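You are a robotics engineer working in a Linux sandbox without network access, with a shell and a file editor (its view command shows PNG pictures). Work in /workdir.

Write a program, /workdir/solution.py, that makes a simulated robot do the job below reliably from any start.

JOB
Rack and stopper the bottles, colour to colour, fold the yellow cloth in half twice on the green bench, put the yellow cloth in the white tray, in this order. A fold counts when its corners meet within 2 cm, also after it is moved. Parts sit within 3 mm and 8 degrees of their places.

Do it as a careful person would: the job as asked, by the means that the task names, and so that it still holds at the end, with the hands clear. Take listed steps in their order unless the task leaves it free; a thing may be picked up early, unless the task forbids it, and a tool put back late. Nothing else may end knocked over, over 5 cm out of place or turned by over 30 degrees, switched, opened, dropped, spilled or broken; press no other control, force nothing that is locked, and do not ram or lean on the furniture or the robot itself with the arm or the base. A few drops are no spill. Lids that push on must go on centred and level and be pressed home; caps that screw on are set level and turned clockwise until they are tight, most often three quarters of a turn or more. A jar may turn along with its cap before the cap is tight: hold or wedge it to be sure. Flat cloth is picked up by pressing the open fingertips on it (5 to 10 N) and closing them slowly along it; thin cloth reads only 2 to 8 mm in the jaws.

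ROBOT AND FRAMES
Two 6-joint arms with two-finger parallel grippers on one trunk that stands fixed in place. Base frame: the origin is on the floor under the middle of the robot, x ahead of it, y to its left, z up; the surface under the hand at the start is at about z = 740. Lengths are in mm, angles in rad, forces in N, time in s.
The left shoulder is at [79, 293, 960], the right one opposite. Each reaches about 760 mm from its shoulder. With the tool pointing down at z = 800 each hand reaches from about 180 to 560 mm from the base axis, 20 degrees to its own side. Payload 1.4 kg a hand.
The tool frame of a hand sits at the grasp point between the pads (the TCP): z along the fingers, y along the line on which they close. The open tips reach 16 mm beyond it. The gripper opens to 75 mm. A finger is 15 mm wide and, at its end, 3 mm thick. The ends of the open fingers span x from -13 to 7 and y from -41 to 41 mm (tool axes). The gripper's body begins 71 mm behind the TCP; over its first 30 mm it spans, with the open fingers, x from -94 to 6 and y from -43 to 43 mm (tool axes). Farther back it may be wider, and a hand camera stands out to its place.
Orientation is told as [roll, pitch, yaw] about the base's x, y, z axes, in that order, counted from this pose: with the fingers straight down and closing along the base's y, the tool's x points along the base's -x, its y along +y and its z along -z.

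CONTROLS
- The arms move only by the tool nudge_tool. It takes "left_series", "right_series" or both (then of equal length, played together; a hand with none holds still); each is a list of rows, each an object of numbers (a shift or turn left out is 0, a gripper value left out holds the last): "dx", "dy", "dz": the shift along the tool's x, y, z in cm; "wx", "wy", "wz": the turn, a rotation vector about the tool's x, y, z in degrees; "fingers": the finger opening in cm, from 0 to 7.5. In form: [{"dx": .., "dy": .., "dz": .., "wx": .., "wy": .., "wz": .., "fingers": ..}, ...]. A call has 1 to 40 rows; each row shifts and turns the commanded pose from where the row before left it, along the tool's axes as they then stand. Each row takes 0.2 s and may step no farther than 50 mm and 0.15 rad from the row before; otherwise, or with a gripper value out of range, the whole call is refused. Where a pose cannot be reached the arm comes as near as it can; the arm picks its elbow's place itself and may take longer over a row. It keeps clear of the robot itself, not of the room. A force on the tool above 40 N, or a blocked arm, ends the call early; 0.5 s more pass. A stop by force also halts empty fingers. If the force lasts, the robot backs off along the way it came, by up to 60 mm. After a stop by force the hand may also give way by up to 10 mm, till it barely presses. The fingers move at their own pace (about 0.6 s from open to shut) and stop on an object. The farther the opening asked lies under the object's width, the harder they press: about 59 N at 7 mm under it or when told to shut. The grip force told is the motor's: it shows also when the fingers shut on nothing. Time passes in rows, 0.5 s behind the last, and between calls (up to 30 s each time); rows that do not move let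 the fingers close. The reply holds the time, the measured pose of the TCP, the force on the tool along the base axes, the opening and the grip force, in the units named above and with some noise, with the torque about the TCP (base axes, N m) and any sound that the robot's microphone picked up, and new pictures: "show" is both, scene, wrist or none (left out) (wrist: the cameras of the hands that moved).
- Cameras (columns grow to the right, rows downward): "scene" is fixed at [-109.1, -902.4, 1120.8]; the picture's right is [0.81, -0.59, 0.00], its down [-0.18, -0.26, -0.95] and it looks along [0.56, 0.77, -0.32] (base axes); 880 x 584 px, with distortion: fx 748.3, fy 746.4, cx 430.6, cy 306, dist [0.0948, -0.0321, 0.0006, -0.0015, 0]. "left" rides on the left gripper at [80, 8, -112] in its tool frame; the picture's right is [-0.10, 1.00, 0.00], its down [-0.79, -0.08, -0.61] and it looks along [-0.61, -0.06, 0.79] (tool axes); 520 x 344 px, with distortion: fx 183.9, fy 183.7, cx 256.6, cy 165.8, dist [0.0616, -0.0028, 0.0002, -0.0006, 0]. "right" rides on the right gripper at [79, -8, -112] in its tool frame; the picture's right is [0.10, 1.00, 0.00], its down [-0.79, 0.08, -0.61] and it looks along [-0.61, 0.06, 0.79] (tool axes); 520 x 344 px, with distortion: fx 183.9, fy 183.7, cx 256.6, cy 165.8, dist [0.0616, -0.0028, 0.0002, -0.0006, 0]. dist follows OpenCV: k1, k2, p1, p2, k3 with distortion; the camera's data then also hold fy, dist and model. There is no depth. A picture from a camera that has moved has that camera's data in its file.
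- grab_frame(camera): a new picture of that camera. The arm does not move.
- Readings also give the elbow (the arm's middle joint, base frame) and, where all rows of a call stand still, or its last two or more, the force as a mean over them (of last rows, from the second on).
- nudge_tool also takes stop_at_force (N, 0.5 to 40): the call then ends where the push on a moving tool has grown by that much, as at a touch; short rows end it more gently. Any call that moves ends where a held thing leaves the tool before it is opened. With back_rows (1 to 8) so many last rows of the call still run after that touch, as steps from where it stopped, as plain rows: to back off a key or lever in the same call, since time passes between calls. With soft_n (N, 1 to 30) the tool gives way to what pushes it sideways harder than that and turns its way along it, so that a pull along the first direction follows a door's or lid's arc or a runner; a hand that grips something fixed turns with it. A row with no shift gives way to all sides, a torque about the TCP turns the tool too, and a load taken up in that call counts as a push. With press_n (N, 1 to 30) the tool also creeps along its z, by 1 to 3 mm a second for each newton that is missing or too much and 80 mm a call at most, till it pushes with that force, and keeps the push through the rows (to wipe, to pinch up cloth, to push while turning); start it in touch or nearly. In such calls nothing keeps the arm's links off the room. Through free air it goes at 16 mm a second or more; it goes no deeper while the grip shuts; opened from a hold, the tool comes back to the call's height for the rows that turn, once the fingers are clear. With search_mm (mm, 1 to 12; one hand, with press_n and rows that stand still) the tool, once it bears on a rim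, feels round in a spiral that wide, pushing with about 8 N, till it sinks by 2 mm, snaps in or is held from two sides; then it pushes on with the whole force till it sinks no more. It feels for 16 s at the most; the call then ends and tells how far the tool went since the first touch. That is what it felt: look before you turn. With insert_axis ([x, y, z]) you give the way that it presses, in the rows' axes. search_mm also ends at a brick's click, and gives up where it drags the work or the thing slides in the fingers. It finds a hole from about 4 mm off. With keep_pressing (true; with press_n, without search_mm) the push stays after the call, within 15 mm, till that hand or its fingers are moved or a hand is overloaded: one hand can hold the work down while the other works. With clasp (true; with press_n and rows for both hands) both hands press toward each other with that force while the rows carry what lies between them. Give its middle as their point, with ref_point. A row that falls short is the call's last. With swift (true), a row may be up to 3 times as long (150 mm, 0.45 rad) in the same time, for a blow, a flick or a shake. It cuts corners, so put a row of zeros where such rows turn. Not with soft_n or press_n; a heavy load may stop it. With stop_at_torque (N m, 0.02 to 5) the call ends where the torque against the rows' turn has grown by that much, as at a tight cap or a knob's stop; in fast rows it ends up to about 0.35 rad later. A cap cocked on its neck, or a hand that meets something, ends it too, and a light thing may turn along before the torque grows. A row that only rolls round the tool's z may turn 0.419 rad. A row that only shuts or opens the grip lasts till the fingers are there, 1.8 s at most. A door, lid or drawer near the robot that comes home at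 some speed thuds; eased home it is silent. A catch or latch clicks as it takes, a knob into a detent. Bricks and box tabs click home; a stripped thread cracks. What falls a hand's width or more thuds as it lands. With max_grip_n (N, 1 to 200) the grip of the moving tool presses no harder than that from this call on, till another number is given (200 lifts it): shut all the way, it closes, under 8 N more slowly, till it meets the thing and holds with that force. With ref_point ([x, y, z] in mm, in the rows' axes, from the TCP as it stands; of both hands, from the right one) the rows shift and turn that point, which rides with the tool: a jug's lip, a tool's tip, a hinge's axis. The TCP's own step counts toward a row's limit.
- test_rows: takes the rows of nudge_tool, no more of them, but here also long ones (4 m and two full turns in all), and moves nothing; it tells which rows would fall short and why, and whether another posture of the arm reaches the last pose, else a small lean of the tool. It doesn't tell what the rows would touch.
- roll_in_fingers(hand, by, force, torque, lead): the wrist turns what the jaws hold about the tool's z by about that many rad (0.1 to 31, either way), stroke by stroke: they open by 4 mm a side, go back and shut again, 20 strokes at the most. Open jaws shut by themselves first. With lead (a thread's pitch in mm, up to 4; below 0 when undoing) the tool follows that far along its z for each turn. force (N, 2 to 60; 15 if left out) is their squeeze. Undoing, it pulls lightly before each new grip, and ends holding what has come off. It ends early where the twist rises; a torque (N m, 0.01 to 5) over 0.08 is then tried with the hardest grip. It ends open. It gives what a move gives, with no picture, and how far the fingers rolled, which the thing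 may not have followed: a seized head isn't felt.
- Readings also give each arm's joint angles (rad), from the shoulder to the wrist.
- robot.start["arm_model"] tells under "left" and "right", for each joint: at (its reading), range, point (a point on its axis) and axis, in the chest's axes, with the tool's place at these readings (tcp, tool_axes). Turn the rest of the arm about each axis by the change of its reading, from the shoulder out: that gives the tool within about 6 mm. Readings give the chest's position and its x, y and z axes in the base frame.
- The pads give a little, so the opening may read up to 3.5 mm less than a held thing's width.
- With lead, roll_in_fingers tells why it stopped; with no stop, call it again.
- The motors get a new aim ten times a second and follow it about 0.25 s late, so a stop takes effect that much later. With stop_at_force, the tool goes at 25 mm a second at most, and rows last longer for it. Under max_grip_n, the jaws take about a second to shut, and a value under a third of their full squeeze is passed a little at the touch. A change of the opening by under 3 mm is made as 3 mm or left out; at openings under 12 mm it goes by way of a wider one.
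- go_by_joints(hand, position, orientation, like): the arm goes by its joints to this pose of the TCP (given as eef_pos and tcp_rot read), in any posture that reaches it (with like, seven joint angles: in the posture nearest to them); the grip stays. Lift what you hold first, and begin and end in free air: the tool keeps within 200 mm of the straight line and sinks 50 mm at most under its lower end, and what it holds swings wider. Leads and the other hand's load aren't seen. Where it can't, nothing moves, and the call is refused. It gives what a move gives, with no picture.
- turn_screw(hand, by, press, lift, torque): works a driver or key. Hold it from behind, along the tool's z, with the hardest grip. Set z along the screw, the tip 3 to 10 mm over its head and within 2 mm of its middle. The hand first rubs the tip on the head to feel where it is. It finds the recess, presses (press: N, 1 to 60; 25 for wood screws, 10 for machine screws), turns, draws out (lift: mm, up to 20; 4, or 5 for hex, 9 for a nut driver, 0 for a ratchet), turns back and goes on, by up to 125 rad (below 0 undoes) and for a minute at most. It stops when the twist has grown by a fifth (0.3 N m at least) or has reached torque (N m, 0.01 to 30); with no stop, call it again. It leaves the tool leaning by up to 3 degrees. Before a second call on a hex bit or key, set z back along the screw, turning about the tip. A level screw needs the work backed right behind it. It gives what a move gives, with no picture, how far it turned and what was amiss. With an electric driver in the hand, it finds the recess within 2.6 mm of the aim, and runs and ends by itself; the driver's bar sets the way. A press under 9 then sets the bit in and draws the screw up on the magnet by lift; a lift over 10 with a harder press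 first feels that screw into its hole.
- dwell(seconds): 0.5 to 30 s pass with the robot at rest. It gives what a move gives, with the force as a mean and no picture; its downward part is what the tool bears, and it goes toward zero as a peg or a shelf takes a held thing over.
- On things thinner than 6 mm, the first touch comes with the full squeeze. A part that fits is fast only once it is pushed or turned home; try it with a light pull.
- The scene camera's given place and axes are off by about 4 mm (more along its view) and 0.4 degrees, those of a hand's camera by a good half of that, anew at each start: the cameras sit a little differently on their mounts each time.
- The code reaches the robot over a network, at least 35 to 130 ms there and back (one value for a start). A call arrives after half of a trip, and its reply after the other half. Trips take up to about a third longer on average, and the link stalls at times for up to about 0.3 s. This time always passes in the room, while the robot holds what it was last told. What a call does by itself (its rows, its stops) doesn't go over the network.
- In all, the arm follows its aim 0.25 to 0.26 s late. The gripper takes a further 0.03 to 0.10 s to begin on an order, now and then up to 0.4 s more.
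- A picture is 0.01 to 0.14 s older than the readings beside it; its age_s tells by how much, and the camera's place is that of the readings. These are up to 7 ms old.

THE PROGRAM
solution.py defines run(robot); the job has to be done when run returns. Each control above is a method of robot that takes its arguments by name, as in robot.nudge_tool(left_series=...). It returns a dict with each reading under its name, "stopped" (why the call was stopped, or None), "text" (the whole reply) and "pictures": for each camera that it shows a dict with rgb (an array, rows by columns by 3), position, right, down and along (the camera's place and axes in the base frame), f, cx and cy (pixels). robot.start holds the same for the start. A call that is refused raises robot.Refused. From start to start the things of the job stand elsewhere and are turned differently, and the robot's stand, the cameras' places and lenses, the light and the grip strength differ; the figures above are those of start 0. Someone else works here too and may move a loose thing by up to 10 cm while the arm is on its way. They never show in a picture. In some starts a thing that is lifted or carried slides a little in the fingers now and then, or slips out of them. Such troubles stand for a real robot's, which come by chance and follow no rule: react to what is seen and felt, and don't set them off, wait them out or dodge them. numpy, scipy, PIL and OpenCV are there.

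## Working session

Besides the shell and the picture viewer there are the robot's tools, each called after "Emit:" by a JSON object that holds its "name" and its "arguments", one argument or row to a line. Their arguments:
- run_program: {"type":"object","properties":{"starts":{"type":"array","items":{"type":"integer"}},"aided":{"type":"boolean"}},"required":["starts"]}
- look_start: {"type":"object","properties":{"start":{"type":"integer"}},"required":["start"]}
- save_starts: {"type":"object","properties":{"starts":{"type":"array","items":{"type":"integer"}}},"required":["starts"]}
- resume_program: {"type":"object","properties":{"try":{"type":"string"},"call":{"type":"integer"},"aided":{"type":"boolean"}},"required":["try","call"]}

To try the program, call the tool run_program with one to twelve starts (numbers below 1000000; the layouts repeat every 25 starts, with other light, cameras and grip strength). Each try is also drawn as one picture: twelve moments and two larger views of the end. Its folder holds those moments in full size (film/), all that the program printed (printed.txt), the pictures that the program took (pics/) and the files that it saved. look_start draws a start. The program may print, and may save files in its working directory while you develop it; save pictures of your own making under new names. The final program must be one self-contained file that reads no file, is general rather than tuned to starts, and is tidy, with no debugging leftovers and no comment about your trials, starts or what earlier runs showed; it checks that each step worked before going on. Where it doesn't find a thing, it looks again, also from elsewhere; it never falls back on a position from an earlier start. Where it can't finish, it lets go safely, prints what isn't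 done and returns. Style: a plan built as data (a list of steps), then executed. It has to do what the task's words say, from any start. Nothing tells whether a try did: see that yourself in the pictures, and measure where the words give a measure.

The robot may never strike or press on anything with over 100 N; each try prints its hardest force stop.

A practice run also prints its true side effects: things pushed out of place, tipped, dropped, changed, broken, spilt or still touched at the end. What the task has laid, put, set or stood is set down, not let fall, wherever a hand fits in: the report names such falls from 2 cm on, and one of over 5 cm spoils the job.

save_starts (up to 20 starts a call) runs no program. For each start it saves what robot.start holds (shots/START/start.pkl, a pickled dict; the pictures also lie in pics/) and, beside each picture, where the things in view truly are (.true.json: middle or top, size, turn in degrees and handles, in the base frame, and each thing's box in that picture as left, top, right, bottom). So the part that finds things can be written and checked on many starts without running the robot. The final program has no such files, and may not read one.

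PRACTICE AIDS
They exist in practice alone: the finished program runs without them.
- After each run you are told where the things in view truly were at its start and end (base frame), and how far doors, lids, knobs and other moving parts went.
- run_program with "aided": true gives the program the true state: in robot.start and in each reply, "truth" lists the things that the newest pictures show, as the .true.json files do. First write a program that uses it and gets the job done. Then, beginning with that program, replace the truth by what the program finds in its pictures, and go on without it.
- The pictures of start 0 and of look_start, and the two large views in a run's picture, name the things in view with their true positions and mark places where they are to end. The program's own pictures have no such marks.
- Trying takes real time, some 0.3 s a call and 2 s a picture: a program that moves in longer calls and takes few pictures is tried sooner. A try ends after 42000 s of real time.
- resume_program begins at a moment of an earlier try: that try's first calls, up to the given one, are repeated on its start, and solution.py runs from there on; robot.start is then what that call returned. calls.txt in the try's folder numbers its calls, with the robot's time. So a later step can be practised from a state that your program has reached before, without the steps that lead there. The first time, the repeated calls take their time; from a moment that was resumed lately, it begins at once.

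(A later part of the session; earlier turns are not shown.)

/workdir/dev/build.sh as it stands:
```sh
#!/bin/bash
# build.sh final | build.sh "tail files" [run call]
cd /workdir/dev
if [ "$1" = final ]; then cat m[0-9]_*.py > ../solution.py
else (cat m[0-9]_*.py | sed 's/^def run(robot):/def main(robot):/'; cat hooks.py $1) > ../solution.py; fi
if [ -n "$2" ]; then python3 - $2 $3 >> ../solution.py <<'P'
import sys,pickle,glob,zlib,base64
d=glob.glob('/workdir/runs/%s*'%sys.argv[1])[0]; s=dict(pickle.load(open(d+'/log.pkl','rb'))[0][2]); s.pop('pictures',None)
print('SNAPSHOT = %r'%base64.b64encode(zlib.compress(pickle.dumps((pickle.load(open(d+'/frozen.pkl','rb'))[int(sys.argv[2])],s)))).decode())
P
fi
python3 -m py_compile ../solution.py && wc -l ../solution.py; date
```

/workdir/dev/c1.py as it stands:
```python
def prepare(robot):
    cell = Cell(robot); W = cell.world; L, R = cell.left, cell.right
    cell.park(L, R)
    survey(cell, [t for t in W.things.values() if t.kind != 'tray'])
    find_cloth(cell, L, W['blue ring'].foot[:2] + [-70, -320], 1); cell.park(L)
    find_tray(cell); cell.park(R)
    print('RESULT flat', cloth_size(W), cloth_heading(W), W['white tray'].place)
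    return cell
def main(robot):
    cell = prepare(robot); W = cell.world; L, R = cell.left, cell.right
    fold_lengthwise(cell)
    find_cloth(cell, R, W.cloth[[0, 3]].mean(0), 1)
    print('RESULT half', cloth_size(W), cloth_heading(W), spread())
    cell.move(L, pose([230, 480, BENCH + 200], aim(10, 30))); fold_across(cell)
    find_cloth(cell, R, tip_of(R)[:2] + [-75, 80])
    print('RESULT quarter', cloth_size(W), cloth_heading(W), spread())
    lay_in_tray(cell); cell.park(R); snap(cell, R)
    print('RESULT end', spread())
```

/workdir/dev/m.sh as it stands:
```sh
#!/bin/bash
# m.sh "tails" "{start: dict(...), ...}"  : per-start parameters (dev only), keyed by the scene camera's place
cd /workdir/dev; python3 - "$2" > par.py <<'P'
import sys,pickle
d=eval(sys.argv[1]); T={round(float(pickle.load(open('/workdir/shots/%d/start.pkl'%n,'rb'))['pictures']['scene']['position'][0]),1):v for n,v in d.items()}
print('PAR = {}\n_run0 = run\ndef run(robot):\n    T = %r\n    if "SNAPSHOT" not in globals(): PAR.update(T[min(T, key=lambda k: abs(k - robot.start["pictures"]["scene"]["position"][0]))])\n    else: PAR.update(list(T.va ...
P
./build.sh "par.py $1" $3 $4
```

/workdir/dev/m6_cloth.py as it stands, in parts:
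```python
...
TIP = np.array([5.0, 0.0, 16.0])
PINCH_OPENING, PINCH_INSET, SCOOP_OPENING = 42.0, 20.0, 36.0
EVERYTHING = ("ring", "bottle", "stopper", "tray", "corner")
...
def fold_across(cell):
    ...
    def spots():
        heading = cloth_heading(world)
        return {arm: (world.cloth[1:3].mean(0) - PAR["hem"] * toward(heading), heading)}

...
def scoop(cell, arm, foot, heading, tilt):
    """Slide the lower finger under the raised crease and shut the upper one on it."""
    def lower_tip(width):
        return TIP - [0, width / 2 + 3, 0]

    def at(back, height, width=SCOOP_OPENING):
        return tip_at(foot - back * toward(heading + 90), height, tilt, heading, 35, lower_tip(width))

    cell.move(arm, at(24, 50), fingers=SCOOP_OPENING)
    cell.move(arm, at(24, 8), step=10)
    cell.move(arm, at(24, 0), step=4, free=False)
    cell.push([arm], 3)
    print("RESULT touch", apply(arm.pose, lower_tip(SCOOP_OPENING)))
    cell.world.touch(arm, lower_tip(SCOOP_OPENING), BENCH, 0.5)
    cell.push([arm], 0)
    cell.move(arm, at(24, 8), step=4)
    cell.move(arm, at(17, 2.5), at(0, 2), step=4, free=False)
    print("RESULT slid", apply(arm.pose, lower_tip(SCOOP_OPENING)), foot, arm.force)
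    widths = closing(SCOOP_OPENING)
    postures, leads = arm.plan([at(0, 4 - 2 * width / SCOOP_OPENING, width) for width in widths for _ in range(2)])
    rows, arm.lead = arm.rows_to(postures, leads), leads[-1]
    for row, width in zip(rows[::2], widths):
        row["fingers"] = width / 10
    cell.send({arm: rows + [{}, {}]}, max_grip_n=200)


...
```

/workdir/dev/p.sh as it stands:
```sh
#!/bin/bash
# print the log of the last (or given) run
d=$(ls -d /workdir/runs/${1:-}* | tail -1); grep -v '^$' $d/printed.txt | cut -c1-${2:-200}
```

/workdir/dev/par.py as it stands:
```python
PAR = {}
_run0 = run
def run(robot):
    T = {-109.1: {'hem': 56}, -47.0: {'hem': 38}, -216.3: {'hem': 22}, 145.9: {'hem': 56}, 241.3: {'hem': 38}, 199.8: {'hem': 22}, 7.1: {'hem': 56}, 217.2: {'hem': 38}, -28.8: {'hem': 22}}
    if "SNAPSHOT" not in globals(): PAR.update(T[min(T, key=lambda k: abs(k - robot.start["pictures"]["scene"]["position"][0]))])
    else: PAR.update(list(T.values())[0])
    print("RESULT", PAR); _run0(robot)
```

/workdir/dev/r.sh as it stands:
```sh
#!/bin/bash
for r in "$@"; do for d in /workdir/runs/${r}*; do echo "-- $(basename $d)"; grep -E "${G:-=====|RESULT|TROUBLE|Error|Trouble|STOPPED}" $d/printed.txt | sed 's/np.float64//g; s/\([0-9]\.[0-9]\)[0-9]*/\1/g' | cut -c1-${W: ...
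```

```bash
cd /workdir/dev; W=130 ./r.sh 033 | grep -v -E "flat|pinch 1|half|raise"
```

```text
-- 033_start0
RESULT {'hem': 56}
RESULT pinch 2 [[4.0, 23.3], [3.2, -21.1]] 2.7 10
RESULT laid at [ 462 -160  743] rel [[-3,-2,-1],[0,-5,-2],[4,1,1]] FAR 8
RESULT quarter ((154.1), (168.7)) -14.0 at [ 462 -160  743] rel [[-3,-1,-1],[0,-5,-2],[4,1,1]] FAR 8
RESULT touch [ 376.4 -325.4  740.3]
RESULT slid [ 380.8 -305.7  740.3] [ 383.4 -301.3] [-2.7 -6.3  6.2]
#81 164s scoop<lay_in_tray:1387 R[ 383.6 -304.8  763.3] t43 w5.7 F[1. 0. 0.] STOPPED stopped in row 16 (right hand): the held thin
RESULT scoop -12.7 5.7 25 at [ 464 -169  743] rel [[-5,4,0],[-2,4,-2],[9,-7,1]] FAR 18
RESULT hang at [ 551 -270  780] rel [[6,-11,-6],[1,-18,-13],[15,6,9]] FAR 35
RESULT end at [ 589 -444  747] rel [[-3,5,0],[-8,12,-2],[5,1,2]] FAR 17
-- 033_start1
RESULT {'hem': 38}
RESULT pinch 2 [[4.9, 21.3], [7.5, -23.7]] 3.3 10
RESULT laid at [468  -5 742] rel [[-6,-2,-1],[-5,-12,-1],[2,-1,2]] FAR 13
RESULT quarter ((148.7), (168.6)) -16.1 at [468  -5 742] rel [[-6,-1,-1],[-5,-12,-1],[2,-1,2]] FAR 13
RESULT touch [ 386.8 -175.1  741.9]
RESULT slid [ 394.3 -152.6  742.8] [ 393.8 -151.5] [-3.2 -2.   1.7]
RESULT scoop -14.6 5.9 10 at [469  -7 742] rel [[-6,-1,-1],[-6,-9,-1],[2,-2,2]] FAR 11
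RESULT hang at [ 581 -101  774] rel [[7,-9,-1],[-2,-23,-4],[0,13,5]] FAR 37
RESULT end at [ 593 -278  748] rel [[-2,0,-2],[-6,-3,-3],[3,0,2]] FAR 11
-- 033_start2
RESULT {'hem': 22}
RESULT pinch 2 [[16.0, 24.8], [16.0, -22.9]] 3.6 10
RESULT laid at [472 -50 743] rel [[5,-9,0],[10,-19,-2],[3,-3,1]] FAR 22
RESULT quarter ((145.6), (170.2)) -16.9 at [472 -49 743] rel [[5,-9,-1],[10,-20,-2],[3,-3,1]] FAR 22
RESULT touch [ 398.7 -222.   741.3]
RESULT slid [ 409.  -199.3  741.4] [ 409.1 -199.5] [-3.1 -1.3  1.3]
RESULT scoop -17.5 4.1 15 at [472 -50 743] rel [[5,-6,-1],[10,-16,-2],[4,-2,1]] FAR 19
RESULT hang at [ 588 -172  779] rel [[11,-5,1],[-6,-41,-3],[-2,3,2]] FAR 44
RESULT end at [ 590 -329  748] rel [[11,-6,-1],[9,-11,-3],[1,4,2]] FAR 18
-- 033_start3
RESULT {'hem': 56}
RESULT pinch 2 [[-0.4, 17.9], [2.3, -21.3]] 3.1 10
RESULT laid at [ 459 -112  743] rel [[-5,0,-1],[0,-4,-2],[1,4,2]] FAR 9
RESULT quarter ((152.9), (172.6)) -11.6 at [ 459 -111  743] rel [[-5,-1,-1],[0,-5,-2],[1,3,2]] FAR 9
RESULT touch [ 371.5 -280.8  740.6]
RESULT slid [ 378.4 -257.   742. ] [ 379.9 -258.3] [ 0.4 -1.2  1.7]
RESULT scoop -11.9 3.2 20 at [ 458 -109  743] rel [[-4,-1,-1],[1,-5,-2],[4,-4,2]] FAR 9
RESULT hang at [ 564 -215  769] rel [[6,-2,0],[0,-8,-5],[2,11,5]] FAR 22
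RESULT end at [ 570 -369  748] rel [[0,-1,-1],[-2,-2,-3],[4,0,2]] FAR 8
-- 033_start4
RESULT {'hem': 38}
RESULT pinch 2 [[8.0, 22.0], [9.3, -24.9]] 5.6 10
RESULT laid at [466 -58 742] rel [[-6,-2,0],[-4,-5,-1],[2,1,2]] FAR 9
RESULT quarter ((148.4), (171.4)) -15.8 at [466 -58 742] rel [[-6,-2,0],[-4,-5,-1],[2,2,2]] FAR 10
RESULT touch [ 386.5 -227.3  741. ]
RESULT slid [ 393.2 -203.1  741.9] [ 392.  -203.6] [-3.1 -1.   2. ]
RESULT scoop -14.3 5.6 10 at [467 -59 742] rel [[-7,-2,0],[-5,-5,-1],[3,-1,2]] FAR 10
RESULT hang at [ 583 -155  773] rel [[11,-13,1],[-6,-18,-7],[0,12,3]] FAR 32
RESULT end at [ 587 -329  747] rel [[4,-3,0],[1,-5,-2],[2,2,2]] FAR 8
-- 033_start5
RESULT {'hem': 22}
RESULT pinch 2 [[14.6, 24.9], [17.3, -23.0]] 2.4 10
RESULT laid at [469  42 744] rel [[14,-6,-1],[8,-14,-3],[24,-24,-3]] FAR 34
RESULT quarter ((132.9), (168.3)) -24.4 at [469  42 744] rel [[14,-6,-1],[8,-13,-3],[24,-23,-3]] FAR 33
RESULT touch [ 394.3 -126.8  743.3]
RESULT slid [ 404.8 -108.2  741. ] [ 407.5 -104.5] [-4.6 -5.3  5.1]
RESULT scoop -23.7 2.9 15 at [471  43 743] rel [[14,-11,0],[10,-19,-2],[27,-21,-2]] FAR 34
RESULT hang at [577 -48 780] rel [[14,-19,0],[10,-35,2],[26,-28,26]] FAR 46
RESULT end at [ 581 -228  747] rel [[20,-12,0],[23,-25,-2],[37,-25,-2]] FAR 45
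-- 033_start6
RESULT {'hem': 56}
RESULT pinch 2 [[2.9, 20.2], [3.4, -20.3]] 5.8 10
RESULT laid at [444   5 741] rel [[-10,3,1],[-4,-9,0],[7,-5,3]] FAR 19
RESULT quarter ((156.9), (161.6)) -8.2 at [444   5 741] rel [[-10,3,1],[-4,-9,0],[7,-5,2]] FAR 19
RESULT touch [ 360.4 -177.2  742.2]
RESULT slid [ 369.6 -151.6  741.7] [ 368.7 -152.7] [-1.7 -0.9  0.8]
RESULT scoop -9.9 3.2 10 at [444   3 741] rel [[-10,3,1],[-4,-8,0],[7,-5,2]] FAR 19
RESULT hang at [ 554 -126  760] rel [[-3,5,-2],[0,-4,-1],[13,-2,8]] FAR 20
RESULT end at [ 574 -273  745] rel [[-7,2,1],[-4,-5,0],[7,-3,2]] FAR 15
-- 033_start7
RESULT {'hem': 38}
RESULT pinch 2 [[11.0, 21.1], [16.2, -26.8]] 3.8 10
RESULT laid at [464  40 743] rel [[-8,0,-1],[-1,-6,-2],[6,-2,1]] FAR 14
RESULT quarter ((146.0), (178.8)) -18.4 at [464  40 743] rel [[-8,0,-1],[-1,-6,-2],[6,-1,1]] FAR 14
RESULT touch [ 377.4 -128.9  740.8]
RESULT slid [ 384.9 -104.5  743.4] [ 386.1 -105.9] [-2.7 -1.7  1.7]
RESULT scoop -16.9 3.4 15 at [465  42 743] rel [[-9,-1,-1],[-2,-7,-2],[6,-2,1]] FAR 15
RESULT hang at [576 -39 774] rel [[1,-8,-3],[-5,-18,-9],[6,16,7]] FAR 39
RESULT end at [ 584 -222  747] rel [[-5,1,-1],[-1,-3,-2],[3,2,2]] FAR 9
-- 033_start8
RESULT {'hem': 22}
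RESULT pinch 2 [[13.5, 23.6], [17.8, -23.4]] 2.4 10
RESULT laid at [ 446 -123  744] rel [[19,14,-1],[25,1,-3],[25,15,-1]] FAR 29
RESULT quarter ((144.4), (172.6)) -13.2 at [ 446 -122  744] rel [[19,13,-1],[25,0,-3],[25,15,-1]] FAR 29
RESULT touch [ 408.1 -278.3  740.1]
RESULT slid [ 415.1 -255.2  741. ] [ 415.3 -255.4] [ 0.8 -1.   1. ]
RESULT scoop -14.4 3.0 25 at [ 449 -128  744] rel [[19,13,-1],[24,2,-3],[28,9,-3]] FAR 30
RESULT hang at [ 561 -207  802] rel [[18,-7,-27],[15,-26,-23],[17,9,-12]] FAR 38
RESULT end at [ 587 -412  748] rel [[20,14,-1],[23,5,-3],[26,14,-1]] FAR 30
```

```bash
cd /workdir/dev
sed -i 's/PAR\["hem"\]/HEM_INSET/g; s/^PINCH_OPENING, PINCH_INSET, SCOOP_OPENING = 42.0, 20.0, 36.0/PINCH_OPENING, SCOOP_OPENING, SIDE_INSET, HEM_INSET = 42.0, 36.0, 20.0, 44.0/; s/PINCH_INSET/SIDE_INSET/g; s/at(17, 2.5), at(0, 2)/at(17, 4), at(0, 2.7)/' m6_cloth.py; ./p.sh 005 175 | sed -n '8,62p' | sed 's/^   seen/ s/'
```

```text
#6 12s move<survey:882 L[460.6 340.7 927. ] t22 w75.0 F[ 3. -0.  1.] 
#7 13s look<survey:883 L[460.5 341.  926.8] t22 w75.0 F[-1.  0.  1.] 
 s XXXXXXXXX. corr [-1.5 -0.8 -1.9] [0.1 0.1 0.1] 
===== red bottle [622.8 287.8 744.    0. ] [447.  432.2 740.1   0. ]
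#8 16s move<pick:938 L[600.1 267.8 877.8] t20 w66.0 F[-10.   1.  -3.] 
#9 17s look<pick:939 L[601.3 267.7 879.3] t20 w66.0 F[-9.  1. -3.] 
 s XX.XXXXXX. corr [-3.6  1.1 -2.5] [-0.1  0.   0.3] 
#10 18s move<pick:944 L[620.4 286.4 833.2] t20 w66.0 F[-12.   0.  -2.] 
#11 19s look<pick:945 L[622.  286.5 835.7] t20 w66.0 F[-2. -0. -0.] 
 s ...XXXXXX. corr [-3.7 -1.  -1.9] [0.1 0.2 0.2] 
#12 22s move<pick:950 L[620.4 287.  780. ] t20 w66.0 F[ 1. -0.  1.] 
#13 22s look<pick:951 L[620.3 287.  780. ] t20 w66.0 F[ 1. -1.  1.] 
 s ...X..XXX. corr [ 1.4 -0.2  1.6] [-0.  -0.1 -0.3] 
#14 25s grip<pick:953 L[621.  287.  778.8] t20 w43.9 F[-5. -0.  1.] 
#15 26s look<pick:959 L[621.  287.  778.8] t20 w43.9 F[-4.  0.  1.] foot[623.7 289.7 744.1] 
 s ....XXXXX. corr [-0.  -0.1 -0.2] [-0.  -0.  -0.1] load True [ 7.9 -0.3 33.9] ax [ 0. -0.]
#16 28s move<seat:1003 L[622.9 286.9 802.7] t20 w43.9 F[-2.  0. -1.] foot[626.  289.6 768.1] 
#17 29s move<seat:1004 L[617.1 285.1 826.6] t19 w43.9 F[-2.  0.  0.] foot[619.3 287.9 792. ] 
#18 33s move<seat:1006 L[442.8 430.5 830. ] t18 w43.9 F[ 4.  1. -1.] foot[445.7 431.7 795.4] 
#19 34s look<line_up:985<seat:1008 L[442.8 430.5 829.9] t18 w43.9 F[ 4.  2. -1.] foot[445.7 431.7 795.3] 
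 s XXX.XXXX.. corr [ 0.1 -1.9  0.3] [ 0.2 -0.1  0.1] load True [ 8.2 -0.3 34. ] ax [ 1.  -0.1]
#20 35s move<line_up:993<seat:1008 L[442.6 431.8 830.4] t19 w43.9 F[ 3.  0. -2.] foot[445.6 433.  795.7] 
#21 36s settle<line_up:994<seat:1008 L[449.7 431.8 836.7] t20 w43.9 F[ 0.  0. -2.] foot[453.6 433.2 802. ] 
#22 37s settle<line_up:994<seat:1008 L[445.6 433.  833.6] t20 w43.9 F[0. 1. 0.] foot[449.  434.4 798.8] 
#23 38s look<line_up:985<seat:1008 L[445.1 433.  833.3] t20 w43.9 F[0. 0. 1.] foot[448.4 434.4 798.5] 
 s XXX..XXX.. corr [ 0.6 -0.6  1.6] [-0.1 -0.1  0.2] load True [ 8.3 -0.3 34. ] ax [-0.1 -0.1]
#24 39s look<line_up:985<seat:1010 L[445.7 432.6 834.8] t20 w43.9 F[-0.  0.  1.] foot[449.  433.9 800. ] 
 s XXX..XXX.. corr [-0.1 -0.   0. ] [ 0. -0.  0.] load True [ 8.4 -0.3 33.9] ax [-0.  -0.1]
#25 41s move<line_up:993<seat:1010 L[444.2 432.4 804.9] t19 w43.9 F[0. 0. 1.] foot[447.3 433.6 770.1] 
#26 42s settle<line_up:994<seat:1010 L[445.3 430.1 806. ] t19 w43.9 F[ 2.  1. -2.] foot[448.4 431.2 771.3] 
#27 43s settle<line_up:994<seat:1010 L[443.7 432.1 804.7] t20 w43.9 F[ 2.  1. -2.] foot[446.9 433.5 769.9] 
#28 44s settle<line_up:994<seat:1010 L[446.3 430.4 806.9] t20 w43.9 F[-2. -1. -2.] foot[449.6 431.4 772.2] 
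#29 45s settle<line_up:994<seat:1010 L[444.8 432.5 806.9] t20 w43.9 F[ 3.  1. -1.] foot[448.  433.7 772.2] 
#30 46s settle<line_up:994<seat:1010 L[442.9 430.2 803.9] t19 w43.9 F[-2. -1.  1.] foot[445.9 431.3 769.1] 
#31 47s settle<line_up:994<seat:1010 L[445.3 432.5 807. ] t20 w43.9 F[-0. -0. -2.] foot[448.7 433.7 772.2] 
#32 47s look<line_up:985<seat:1010 L[445.4 432.5 807.1] t20 w43.9 F[ 0. -1. -3.] foot[448.8 433.7 772.3] 
 s XXX...XX.. corr [ 0.9  0.1 -1. ] [ 0.   0.2 -0. ] load True [ 8.3 -0.2 33.9] ax [-0.1 -0.1]
#33 48s settle<line_up:994<seat:1010 L[447.1 430.6 805.9] t20 w43.9 F[ 0.  2. -2.] foot[450.5 431.9 771.2] 
#34 50s settle<line_up:994<seat:1010 L[445.5 432.2 806.1] t19 w43.9 F[-2. -1. -2.] foot[448.7 433.4 771.4] 
#35 50s settle<line_up:994<seat:1010 L[447.9 431.3 805.7] t20 w43.9 F[-6. -0.  0.] foot[451.3 432.7 771. ] 
#36 51s settle<line_up:994<seat:1010 L[446.1 431.9 805.9] t20 w43.9 F[ 2.  1. -1.] foot[449.4 433.3 771.2] 
#37 52s look<line_up:985<seat:1010 L[446.  431.9 805.9] t19 w43.9 F[ 2.  2. -1.] foot[449.2 433.3 771.2] 
 s XXX...XX.. corr [0.  0.7 0.2] [-0.  -0.   0.1] load True [ 8.2 -0.2 33.8] ax [ 0.1 -0.1]
#38 53s settle<line_up:994<seat:1010 L[445.5 430.1 805.1] t20 w43.9 F[ 3.  2. -1.] foot[448.9 431.3 770.5] 
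#39 54s settle<line_up:994<seat:1010 L[446.8 433.2 806. ] t20 w43.9 F[-1.  0. -2.] foot[450.4 434.5 771.5] 
#40 55s settle<line_up:994<seat:1010 L[445.3 431.3 805. ] t20 w43.9 F[-1. -0. -2.] foot[448.6 432.7 770.5] 
#41 56s settle<line_up:994<seat:1010 L[448.4 431.8 808.1] t20 w43.9 F[ 1.  0. -2.] foot[451.9 433.1 773.5] 
#42 57s settle<line_up:994<seat:1010 L[444.8 431.6 805.7] t19 w43.9 F[-1. -0.  2.] foot[448.  432.8 771.1] 
#43 58s settle<line_up:994<seat:1010 L[450.4 431.5 807.7] t20 w43.9 F[-4. -1.  1.] foot[454.1 432.9 773.1] 
#44 59s look<line_up:985<seat:1010 L[450.4 431.5 807.8] t20 w43.9 F[-3. -1.  0.] foot[454.1 432.9 773.2] 
 s XXX...XX.. corr [-0.1  1.5  0.7] [-0.  -0.   0.1] load True [ 8.2 -0.3 33.8] ax [-0.5 -0.1]
#45 60s move<line_up:993<seat:1010 L[446.3 431.4 803.9] t20 w43.9 F[ 2.  2. -1.] foot[449.9 432.6 769.3] 
#46 61s settle<line_up:994<seat:1010 L[448.5 431.1 807. ] t20 w43.9 F[ 0. -1. -2.] foot[452.  432.3 772.5] 
#47 62s settle<line_up:994<seat:1010 L[446.4 432.6 806.2] t20 w43.9 F[ 6.  2. -1.] foot[449.8 433.8 771.6] 
#48 63s settle<line_up:994<seat:1010 L[444.8 430.2 805.6] t19 w43.9 F[ 2.  0. -2.] foot[447.9 431.3 771. ] 
```

```bash
cd /workdir/dev; ./p.sh 005 150 | awk '/===== red stopper/{f=1} f' | sed -n '1,62p' | sed 's/^   seen/ s/'; grep -h "held thin" ../runs/033_start0/printed.txt | cut -c100-500
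```

```text
===== red stopper [547.2 361.3 743.8   0. ] [441.4 432.4 750.5  -0. ]
#203 249s move<pick:938 L[519.4 357.5 876. ] t5 w41.0 F[-9. -0. -2.] 
#204 250s look<pick:939 L[519.5 357.5 876.1] t5 w41.0 F[-8. -2. -2.] 
 s .X.X..XXX. corr [ 0.7 -2.   2.7] [-0.1 -0.3 -0. ] 
#205 251s move<pick:944 L[548.6 360.1 810.6] t5 w41.0 F[-7. -1.  0.] 
#206 252s look<pick:945 L[548.7 360.1 810.6] t5 w41.0 F[-6. -1.  1.] 
 s ......XXX. corr [-0.8  0.1 -0. ] [0.1 0.2 0.1] 
#207 254s move<pick:950 L[545.5 360.6 777.3] t5 w41.0 F[ 0. -0.  1.] 
#208 255s look<pick:951 L[545.5 360.7 777.4] t5 w41.0 F[ 1. -1.  1.] 
 s ......XXX. corr [-0.1  0.2  0.3] [0.1 0.1 0. ] 
#209 256s settle<pick:952 L[546.  360.7 776. ] t5 w41.0 F[-6. -1.  1.] 
#210 259s grip<pick:953 L[549.5 361.3 774.3] t5 w16.0 F[-1.  0.  1.] 
#211 260s look<pick:959 L[549.6 361.3 774.3] t5 w16.0 F[-3. -2. -0.] foot[547.  361.  743.8] 
 s .......XX. corr [-0.   0.3 -0.2] [0. 0. 0.] load True [ 5.5 -0.  30.2] ax [-0. -0.]
#212 261s move<seat:1003 L[549.8 361.3 789.2] t5 w16.0 F[ 3.  1. -1.] foot[547.2 360.7 758.6] 
#213 263s move<seat:1004 L[549.1 359.1 883.9] t6 w16.0 F[-12.  -1.  -2.] foot[546.6 358.4 853.3] 
#214 266s move<seat:1006 L[443.3 432.8 882.4] t5 w16.0 F[6. 2. 1.] foot[440.5 431.8 851.8] 
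#215 267s look<line_up:985<seat:1008 L[443.2 432.8 882.1] t5 w16.0 F[3. 0. 0.] foot[440.4 431.8 851.6] 
 s XXXXXX.X.. corr [ 1.6 -0.2 -0.4] [-0.  -0.   0.1] load True [ 5.5  0.1 30.2] ax [ 0.6 -0.2]
#216 268s look<line_up:985<seat:1010 L[444.8 432.7 881.7] t5 w16.0 F[ 4.  0. -0.] foot[442.  431.8 851.2] 
 s XXXXXX.X.. corr [ 0.1 -0.   0.1] [0. 0. 0.] load True [ 5.6  0.2 30.2] ax [ 0.6 -0.2]
#217 270s move<line_up:993<seat:1010 L[444.  433.9 863. ] t6 w16.0 F[ 0. -0.  1.] foot[441.4 433.  832.4] 
#218 271s settle<line_up:994<seat:1010 L[441.5 432.  863.2] t5 w16.0 F[ 0. -1. -2.] foot[438.6 431.  832.7] 
#219 272s settle<line_up:994<seat:1010 L[445.4 433.4 865.8] t6 w16.0 F[-1. -1. -1.] foot[442.9 432.7 835.2] 
#220 273s settle<line_up:994<seat:1010 L[440.8 432.4 862.7] t4 w16.0 F[2. 0. 1.] foot[437.7 431.2 832.2] 
#221 274s settle<line_up:994<seat:1010 L[447.5 434.6 867.9] t6 w16.0 F[-1. -1. -1.] foot[445.1 433.8 837.2] 
#222 274s settle<line_up:994<seat:1010 L[444.4 433.1 866.2] t5 w16.0 F[ 0. -1.  1.] foot[441.5 432.  835.6] 
#223 276s settle<line_up:994<seat:1010 L[442.2 432.3 860.8] t4 w16.0 F[1. 1. 3.] foot[439.  431.3 830.2] 
#224 276s look<line_up:985<seat:1010 L[441.9 432.8 860.8] t4 w16.0 F[1. 0. 2.] foot[438.7 431.7 830.2] 
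 s XXXXXX.X.. corr [0.3 0.2 1.3] [-0.1 -0.1  0. ] load True [ 5.6  0.1 30.2] ax [1.  0.4]
#225 277s settle<line_up:994<seat:1010 L[442.9 432.8 863.2] t5 w16.0 F[ 4.  2. -0.] foot[439.9 431.8 832.7] 
#226 278s settle<line_up:994<seat:1010 L[444.  434.2 863. ] t5 w16.0 F[7. 2. 1.] foot[441.2 433.1 832.5] 
#227 280s settle<line_up:994<seat:1010 L[443.  432.8 862.9] t5 w16.0 F[5. 2. 0.] foot[440.2 431.8 832.4] 
#228 280s settle<line_up:994<seat:1010 L[443.7 432.9 863.5] t5 w16.0 F[ 2.  2. -1.] foot[441.  431.9 832.9] 
#229 281s look<line_up:985<seat:1010 L[443.8 432.8 863.6] t5 w16.0 F[ 3.  0. -0.] foot[441.1 431.8 833. ] 
 s XXXXXX.X.. corr [-0.5  0.7 -1. ] [0.2 0.1 0. ] load True [ 5.6  0.1 30.1] ax [ 0.4 -0. ]
#230 282s settle<line_up:994<seat:1010 L[444.1 432.8 864.9] t5 w16.0 F[ 4.  2. -0.] foot[441.6 431.8 834.4] 
#231 283s settle<line_up:994<seat:1010 L[443.8 433.2 862.8] t5 w16.0 F[0. 0. 1.] foot[441.1 432.3 832.3] 
#232 284s look<line_up:985<seat:1010 L[443.7 433.2 862.7] t5 w16.0 F[-0.  0.  0.] foot[441.  432.3 832.2] 
 s XXXXXX.X.. corr [0.6 0.3 0.8] [-0.1 -0.1  0.1] load True [ 5.7  0.1 30.2] ax [ 0.1 -0. ]
#233 286s move<seat:1011 L[444.5 433.9 853.5] t5 w16.0 F[ 1. -0.  5.] foot[441.7 433.  822.9] 
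#234 288s move<seat:1018 L[444.9 434.4 849.5] t5 w16.0 F[-0. -0.  8.] foot[442.2 433.6 818.9] 
#235 289s look<seat:1019 L[444.9 434.4 849.5] t5 w16.0 F[0. 0. 8.] foot[442.2 433.6 818.9] 
 s XXXXXX.X.. corr [-0.2 -0.2  1.4] [-0.1 -0.  -0. ] load True [ 5.7  0.1 30.2] ax [ 0.1 -0.2]
#236 290s move<seat:1020 L[444.8 433.6 851.8] t5 w16.0 F[-7. -2.  3.] foot[442.  432.7 821.2] 
#237 291s grip<seat:1021 L[445.3 434.3 851.4] t5 w33.0 F[-1. -0.  2.] foot[442.7 433.4 820.8] 
#238 293s move<seat:1024 L[446.2 434.2 864.4] t5 w33.0 F[-1. -0. -2.] 
#239 293s look<seat:1025 L[446.3 434.3 864.4] t5 w33.0 F[ 0. -0. -2.] 
 s XXXXXXXXX. corr [-2.3 -0.4 -2.4] [ 0.2 -0.   0.8] 
#240 295s move<rise:865<seat:1026 L[444.2 433.7 890.6] t5 w33.0 F[-1.  1. -2.] 
===== blue stopper [548.3 290.1 743.6  -0. ] [440.3 359.9 750.4  -0. ]
#241 297s move<pick:938 L[521.4 289.4 877.2] t5 w40.0 F[-7.  1. -2.] 
#242 298s look<pick:939 L[521.5 289.3 877.2] t5 w40.0 F[-7.  0. -1.] 
 s ..X....XX. corr [-0.3  1.1 -0. ] [ 0.2  0.  -0.1] 
#243 300s move<pick:944 L[549.7 290.9 810. ] t5 w40.0 F[-9.  0. -1.] 
#244 300s look<pick:945 L[549.8 290.8 810.1] t5 w40.0 F[-7.  0.  0.] 
 s .......XX. corr [-0.3  0.   0.1] [-0.1  0.1 -0.1] 
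#245 302s move<pick:950 L[546.5 290.4 776.9] t5 w40.0 F[1. 0. 1.] 
#246 303s look<pick:951 L[546.4 290.4 776.9] t5 w40.0 F[ 0. -1.  2.] 
 s .......XX. corr [-0.2 -0.   0.4] [-0.  0. -0.] 
#247 304s settle<pick:952 L[549.5 289.8 774.7] t5 w40.0 F[-9.  1.  0.] 
#248 305s settle<pick:952 L[540.6 289.5 771.7] t3 w40.0 F[ 0. -0. -1.] 
 16 (right hand): the held thing left the tool; the commanded pose is now the measured one stopped in row 16 (right hand): the held thing left the tool; the commanded pose is now the measured one
```

```bash
cd /workdir; ls dev; wc -l dev/*.py; cat dev/build.sh dev/v.sh dev/m.sh dev/r.sh dev/p.sh
```

```text
build.sh
c1.py
c2.py
cal1.py
cal2.py
cal3.py
cal4.py
cal5.py
cal6.py
dbg.py
e1.py
e10.py
e11.py
e12.py
e13.py
e14.py
e2.py
e3.py
e4.py
e5.py
e5b.py
e6.py
e6b.py
e7.py
e8.py
e9.py
ed.py
hooks.py
kin0.py
log0.py
m.sh
m1_base.py
m2_vision.py
m3_world.py
m4_motion.py
m5_bottles.py
m6_cloth.py
old
p.sh
par.py
plot.py
poses5.pkl
qc5.pkl
r.sh
raw.py
sh.py
t_a.py
t_b.py
t_c.py
t_f.py
t_f2.py
t_ik.py
t_j.py
t_k.py
t_r.py
t_s.py
t_w.py
t_x.py
two.py
v.sh
vis0.py
x_cloth.py
    18 dev/c1.py
    12 dev/c2.py
    75 dev/cal1.py
    31 dev/cal2.py
    38 dev/cal3.py
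    52 dev/cal4.py
    38 dev/cal5.py
    12 dev/cal6.py
    53 dev/dbg.py
    32 dev/e1.py
     9 dev/e10.py
    11 dev/e11.py
     4 dev/e12.py
    21 dev/e13.py
     7 dev/e14.py
    34 dev/e2.py
     8 dev/e3.py
    29 dev/e4.py
    58 dev/e5.py
    22 dev/e5b.py
    67 dev/e6.py
    20 dev/e6b.py
    12 dev/e7.py
    11 dev/e8.py
    24 dev/e9.py
     4 dev/ed.py
    98 dev/hooks.py
    47 dev/kin0.py
    12 dev/log0.py
   236 dev/m1_base.py
   309 dev/m2_vision.py
   333 dev/m3_world.py
   122 dev/m4_motion.py
   161 dev/m5_bottles.py
   233 dev/m6_cloth.py
     7 dev/par.py
     8 dev/plot.py
    14 dev/raw.py
     4 dev/sh.py
    13 dev/t_a.py
    12 dev/t_b.py
    12 dev/t_c.py
    14 dev/t_f.py
    29 dev/t_f2.py
    12 dev/t_ik.py
    11 dev/t_j.py
    27 dev/t_k.py
    10 dev/t_r.py
     7 dev/t_s.py
    14 dev/t_w.py
     7 dev/t_x.py
    15 dev/two.py
    79 dev/vis0.py
    98 dev/x_cloth.py
  2646 total
#!/bin/bash
# build.sh final | build.sh "tail files" [run call]
cd /workdir/dev
if [ "$1" = final ]; then cat m[0-9]_*.py > ../solution.py
else (cat m[0-9]_*.py | sed 's/^def run(robot):/def main(robot):/'; cat hooks.py $1) > ../solution.py; fi
if [ -n "$2" ]; then python3 - $2 $3 >> ../solution.py <<'P'
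import sys,pickle,glob,zlib,base64
d=glob.glob('/workdir/runs/%s*'%sys.argv[1])[0]; s=dict(pickle.load(open(d+'/log.pkl','rb'))[0][2]); s.pop('pictures',None)
print('SNAPSHOT = %r'%base64.b64encode(zlib.compress(pickle.dumps((pickle.load(open(d+'/frozen.pkl','rb'))[int(sys.argv[2])],s)))).decode())
P
fi
python3 -m py_compile ../solution.py && wc -l ../solution.py; date
#!/bin/bash
# v.sh tail run call "dict args"
cd /workdir/dev; echo "PAR = dict($4)" > par.py; ./build.sh "par.py $1" $2 $3 | head -1
#!/bin/bash
# m.sh "tails" "{start: dict(...), ...}"  : per-start parameters (dev only), keyed by the scene camera's place
cd /workdir/dev; python3 - "$2" > par.py <<'P'
import sys,pickle
d=eval(sys.argv[1]); T={round(float(pickle.load(open('/workdir/shots/%d/start.pkl'%n,'rb'))['pictures']['scene']['position'][0]),1):v for n,v in d.items()}
print('PAR = {}\n_run0 = run\ndef run(robot):\n    T = %r\n    if "SNAPSHOT" not in globals(): PAR.update(T[min(T, key=lambda k: abs(k - robot.start["pictures"]["scene"]["position"][0]))])\n    else: PAR.update(list(T.values())[0])\n    print("RESULT", PAR); _run0(robot)'%T)
P
./build.sh "par.py $1" $3 $4
#!/bin/bash
for r in "$@"; do for d in /workdir/runs/${r}*; do echo "-- $(basename $d)"; grep -E "${G:-=====|RESULT|TROUBLE|Error|Trouble|STOPPED}" $d/printed.txt | sed 's/np.float64//g; s/\([0-9]\.[0-9]\)[0-9]*/\1/g' | cut -c1-${W:-200}; done; done
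#!/bin/bash
# print the log of the last (or given) run
d=$(ls -d /workdir/runs/${1:-}* | tail -1); grep -v '^$' $d/printed.txt | cut -c1-${2:-200}
```

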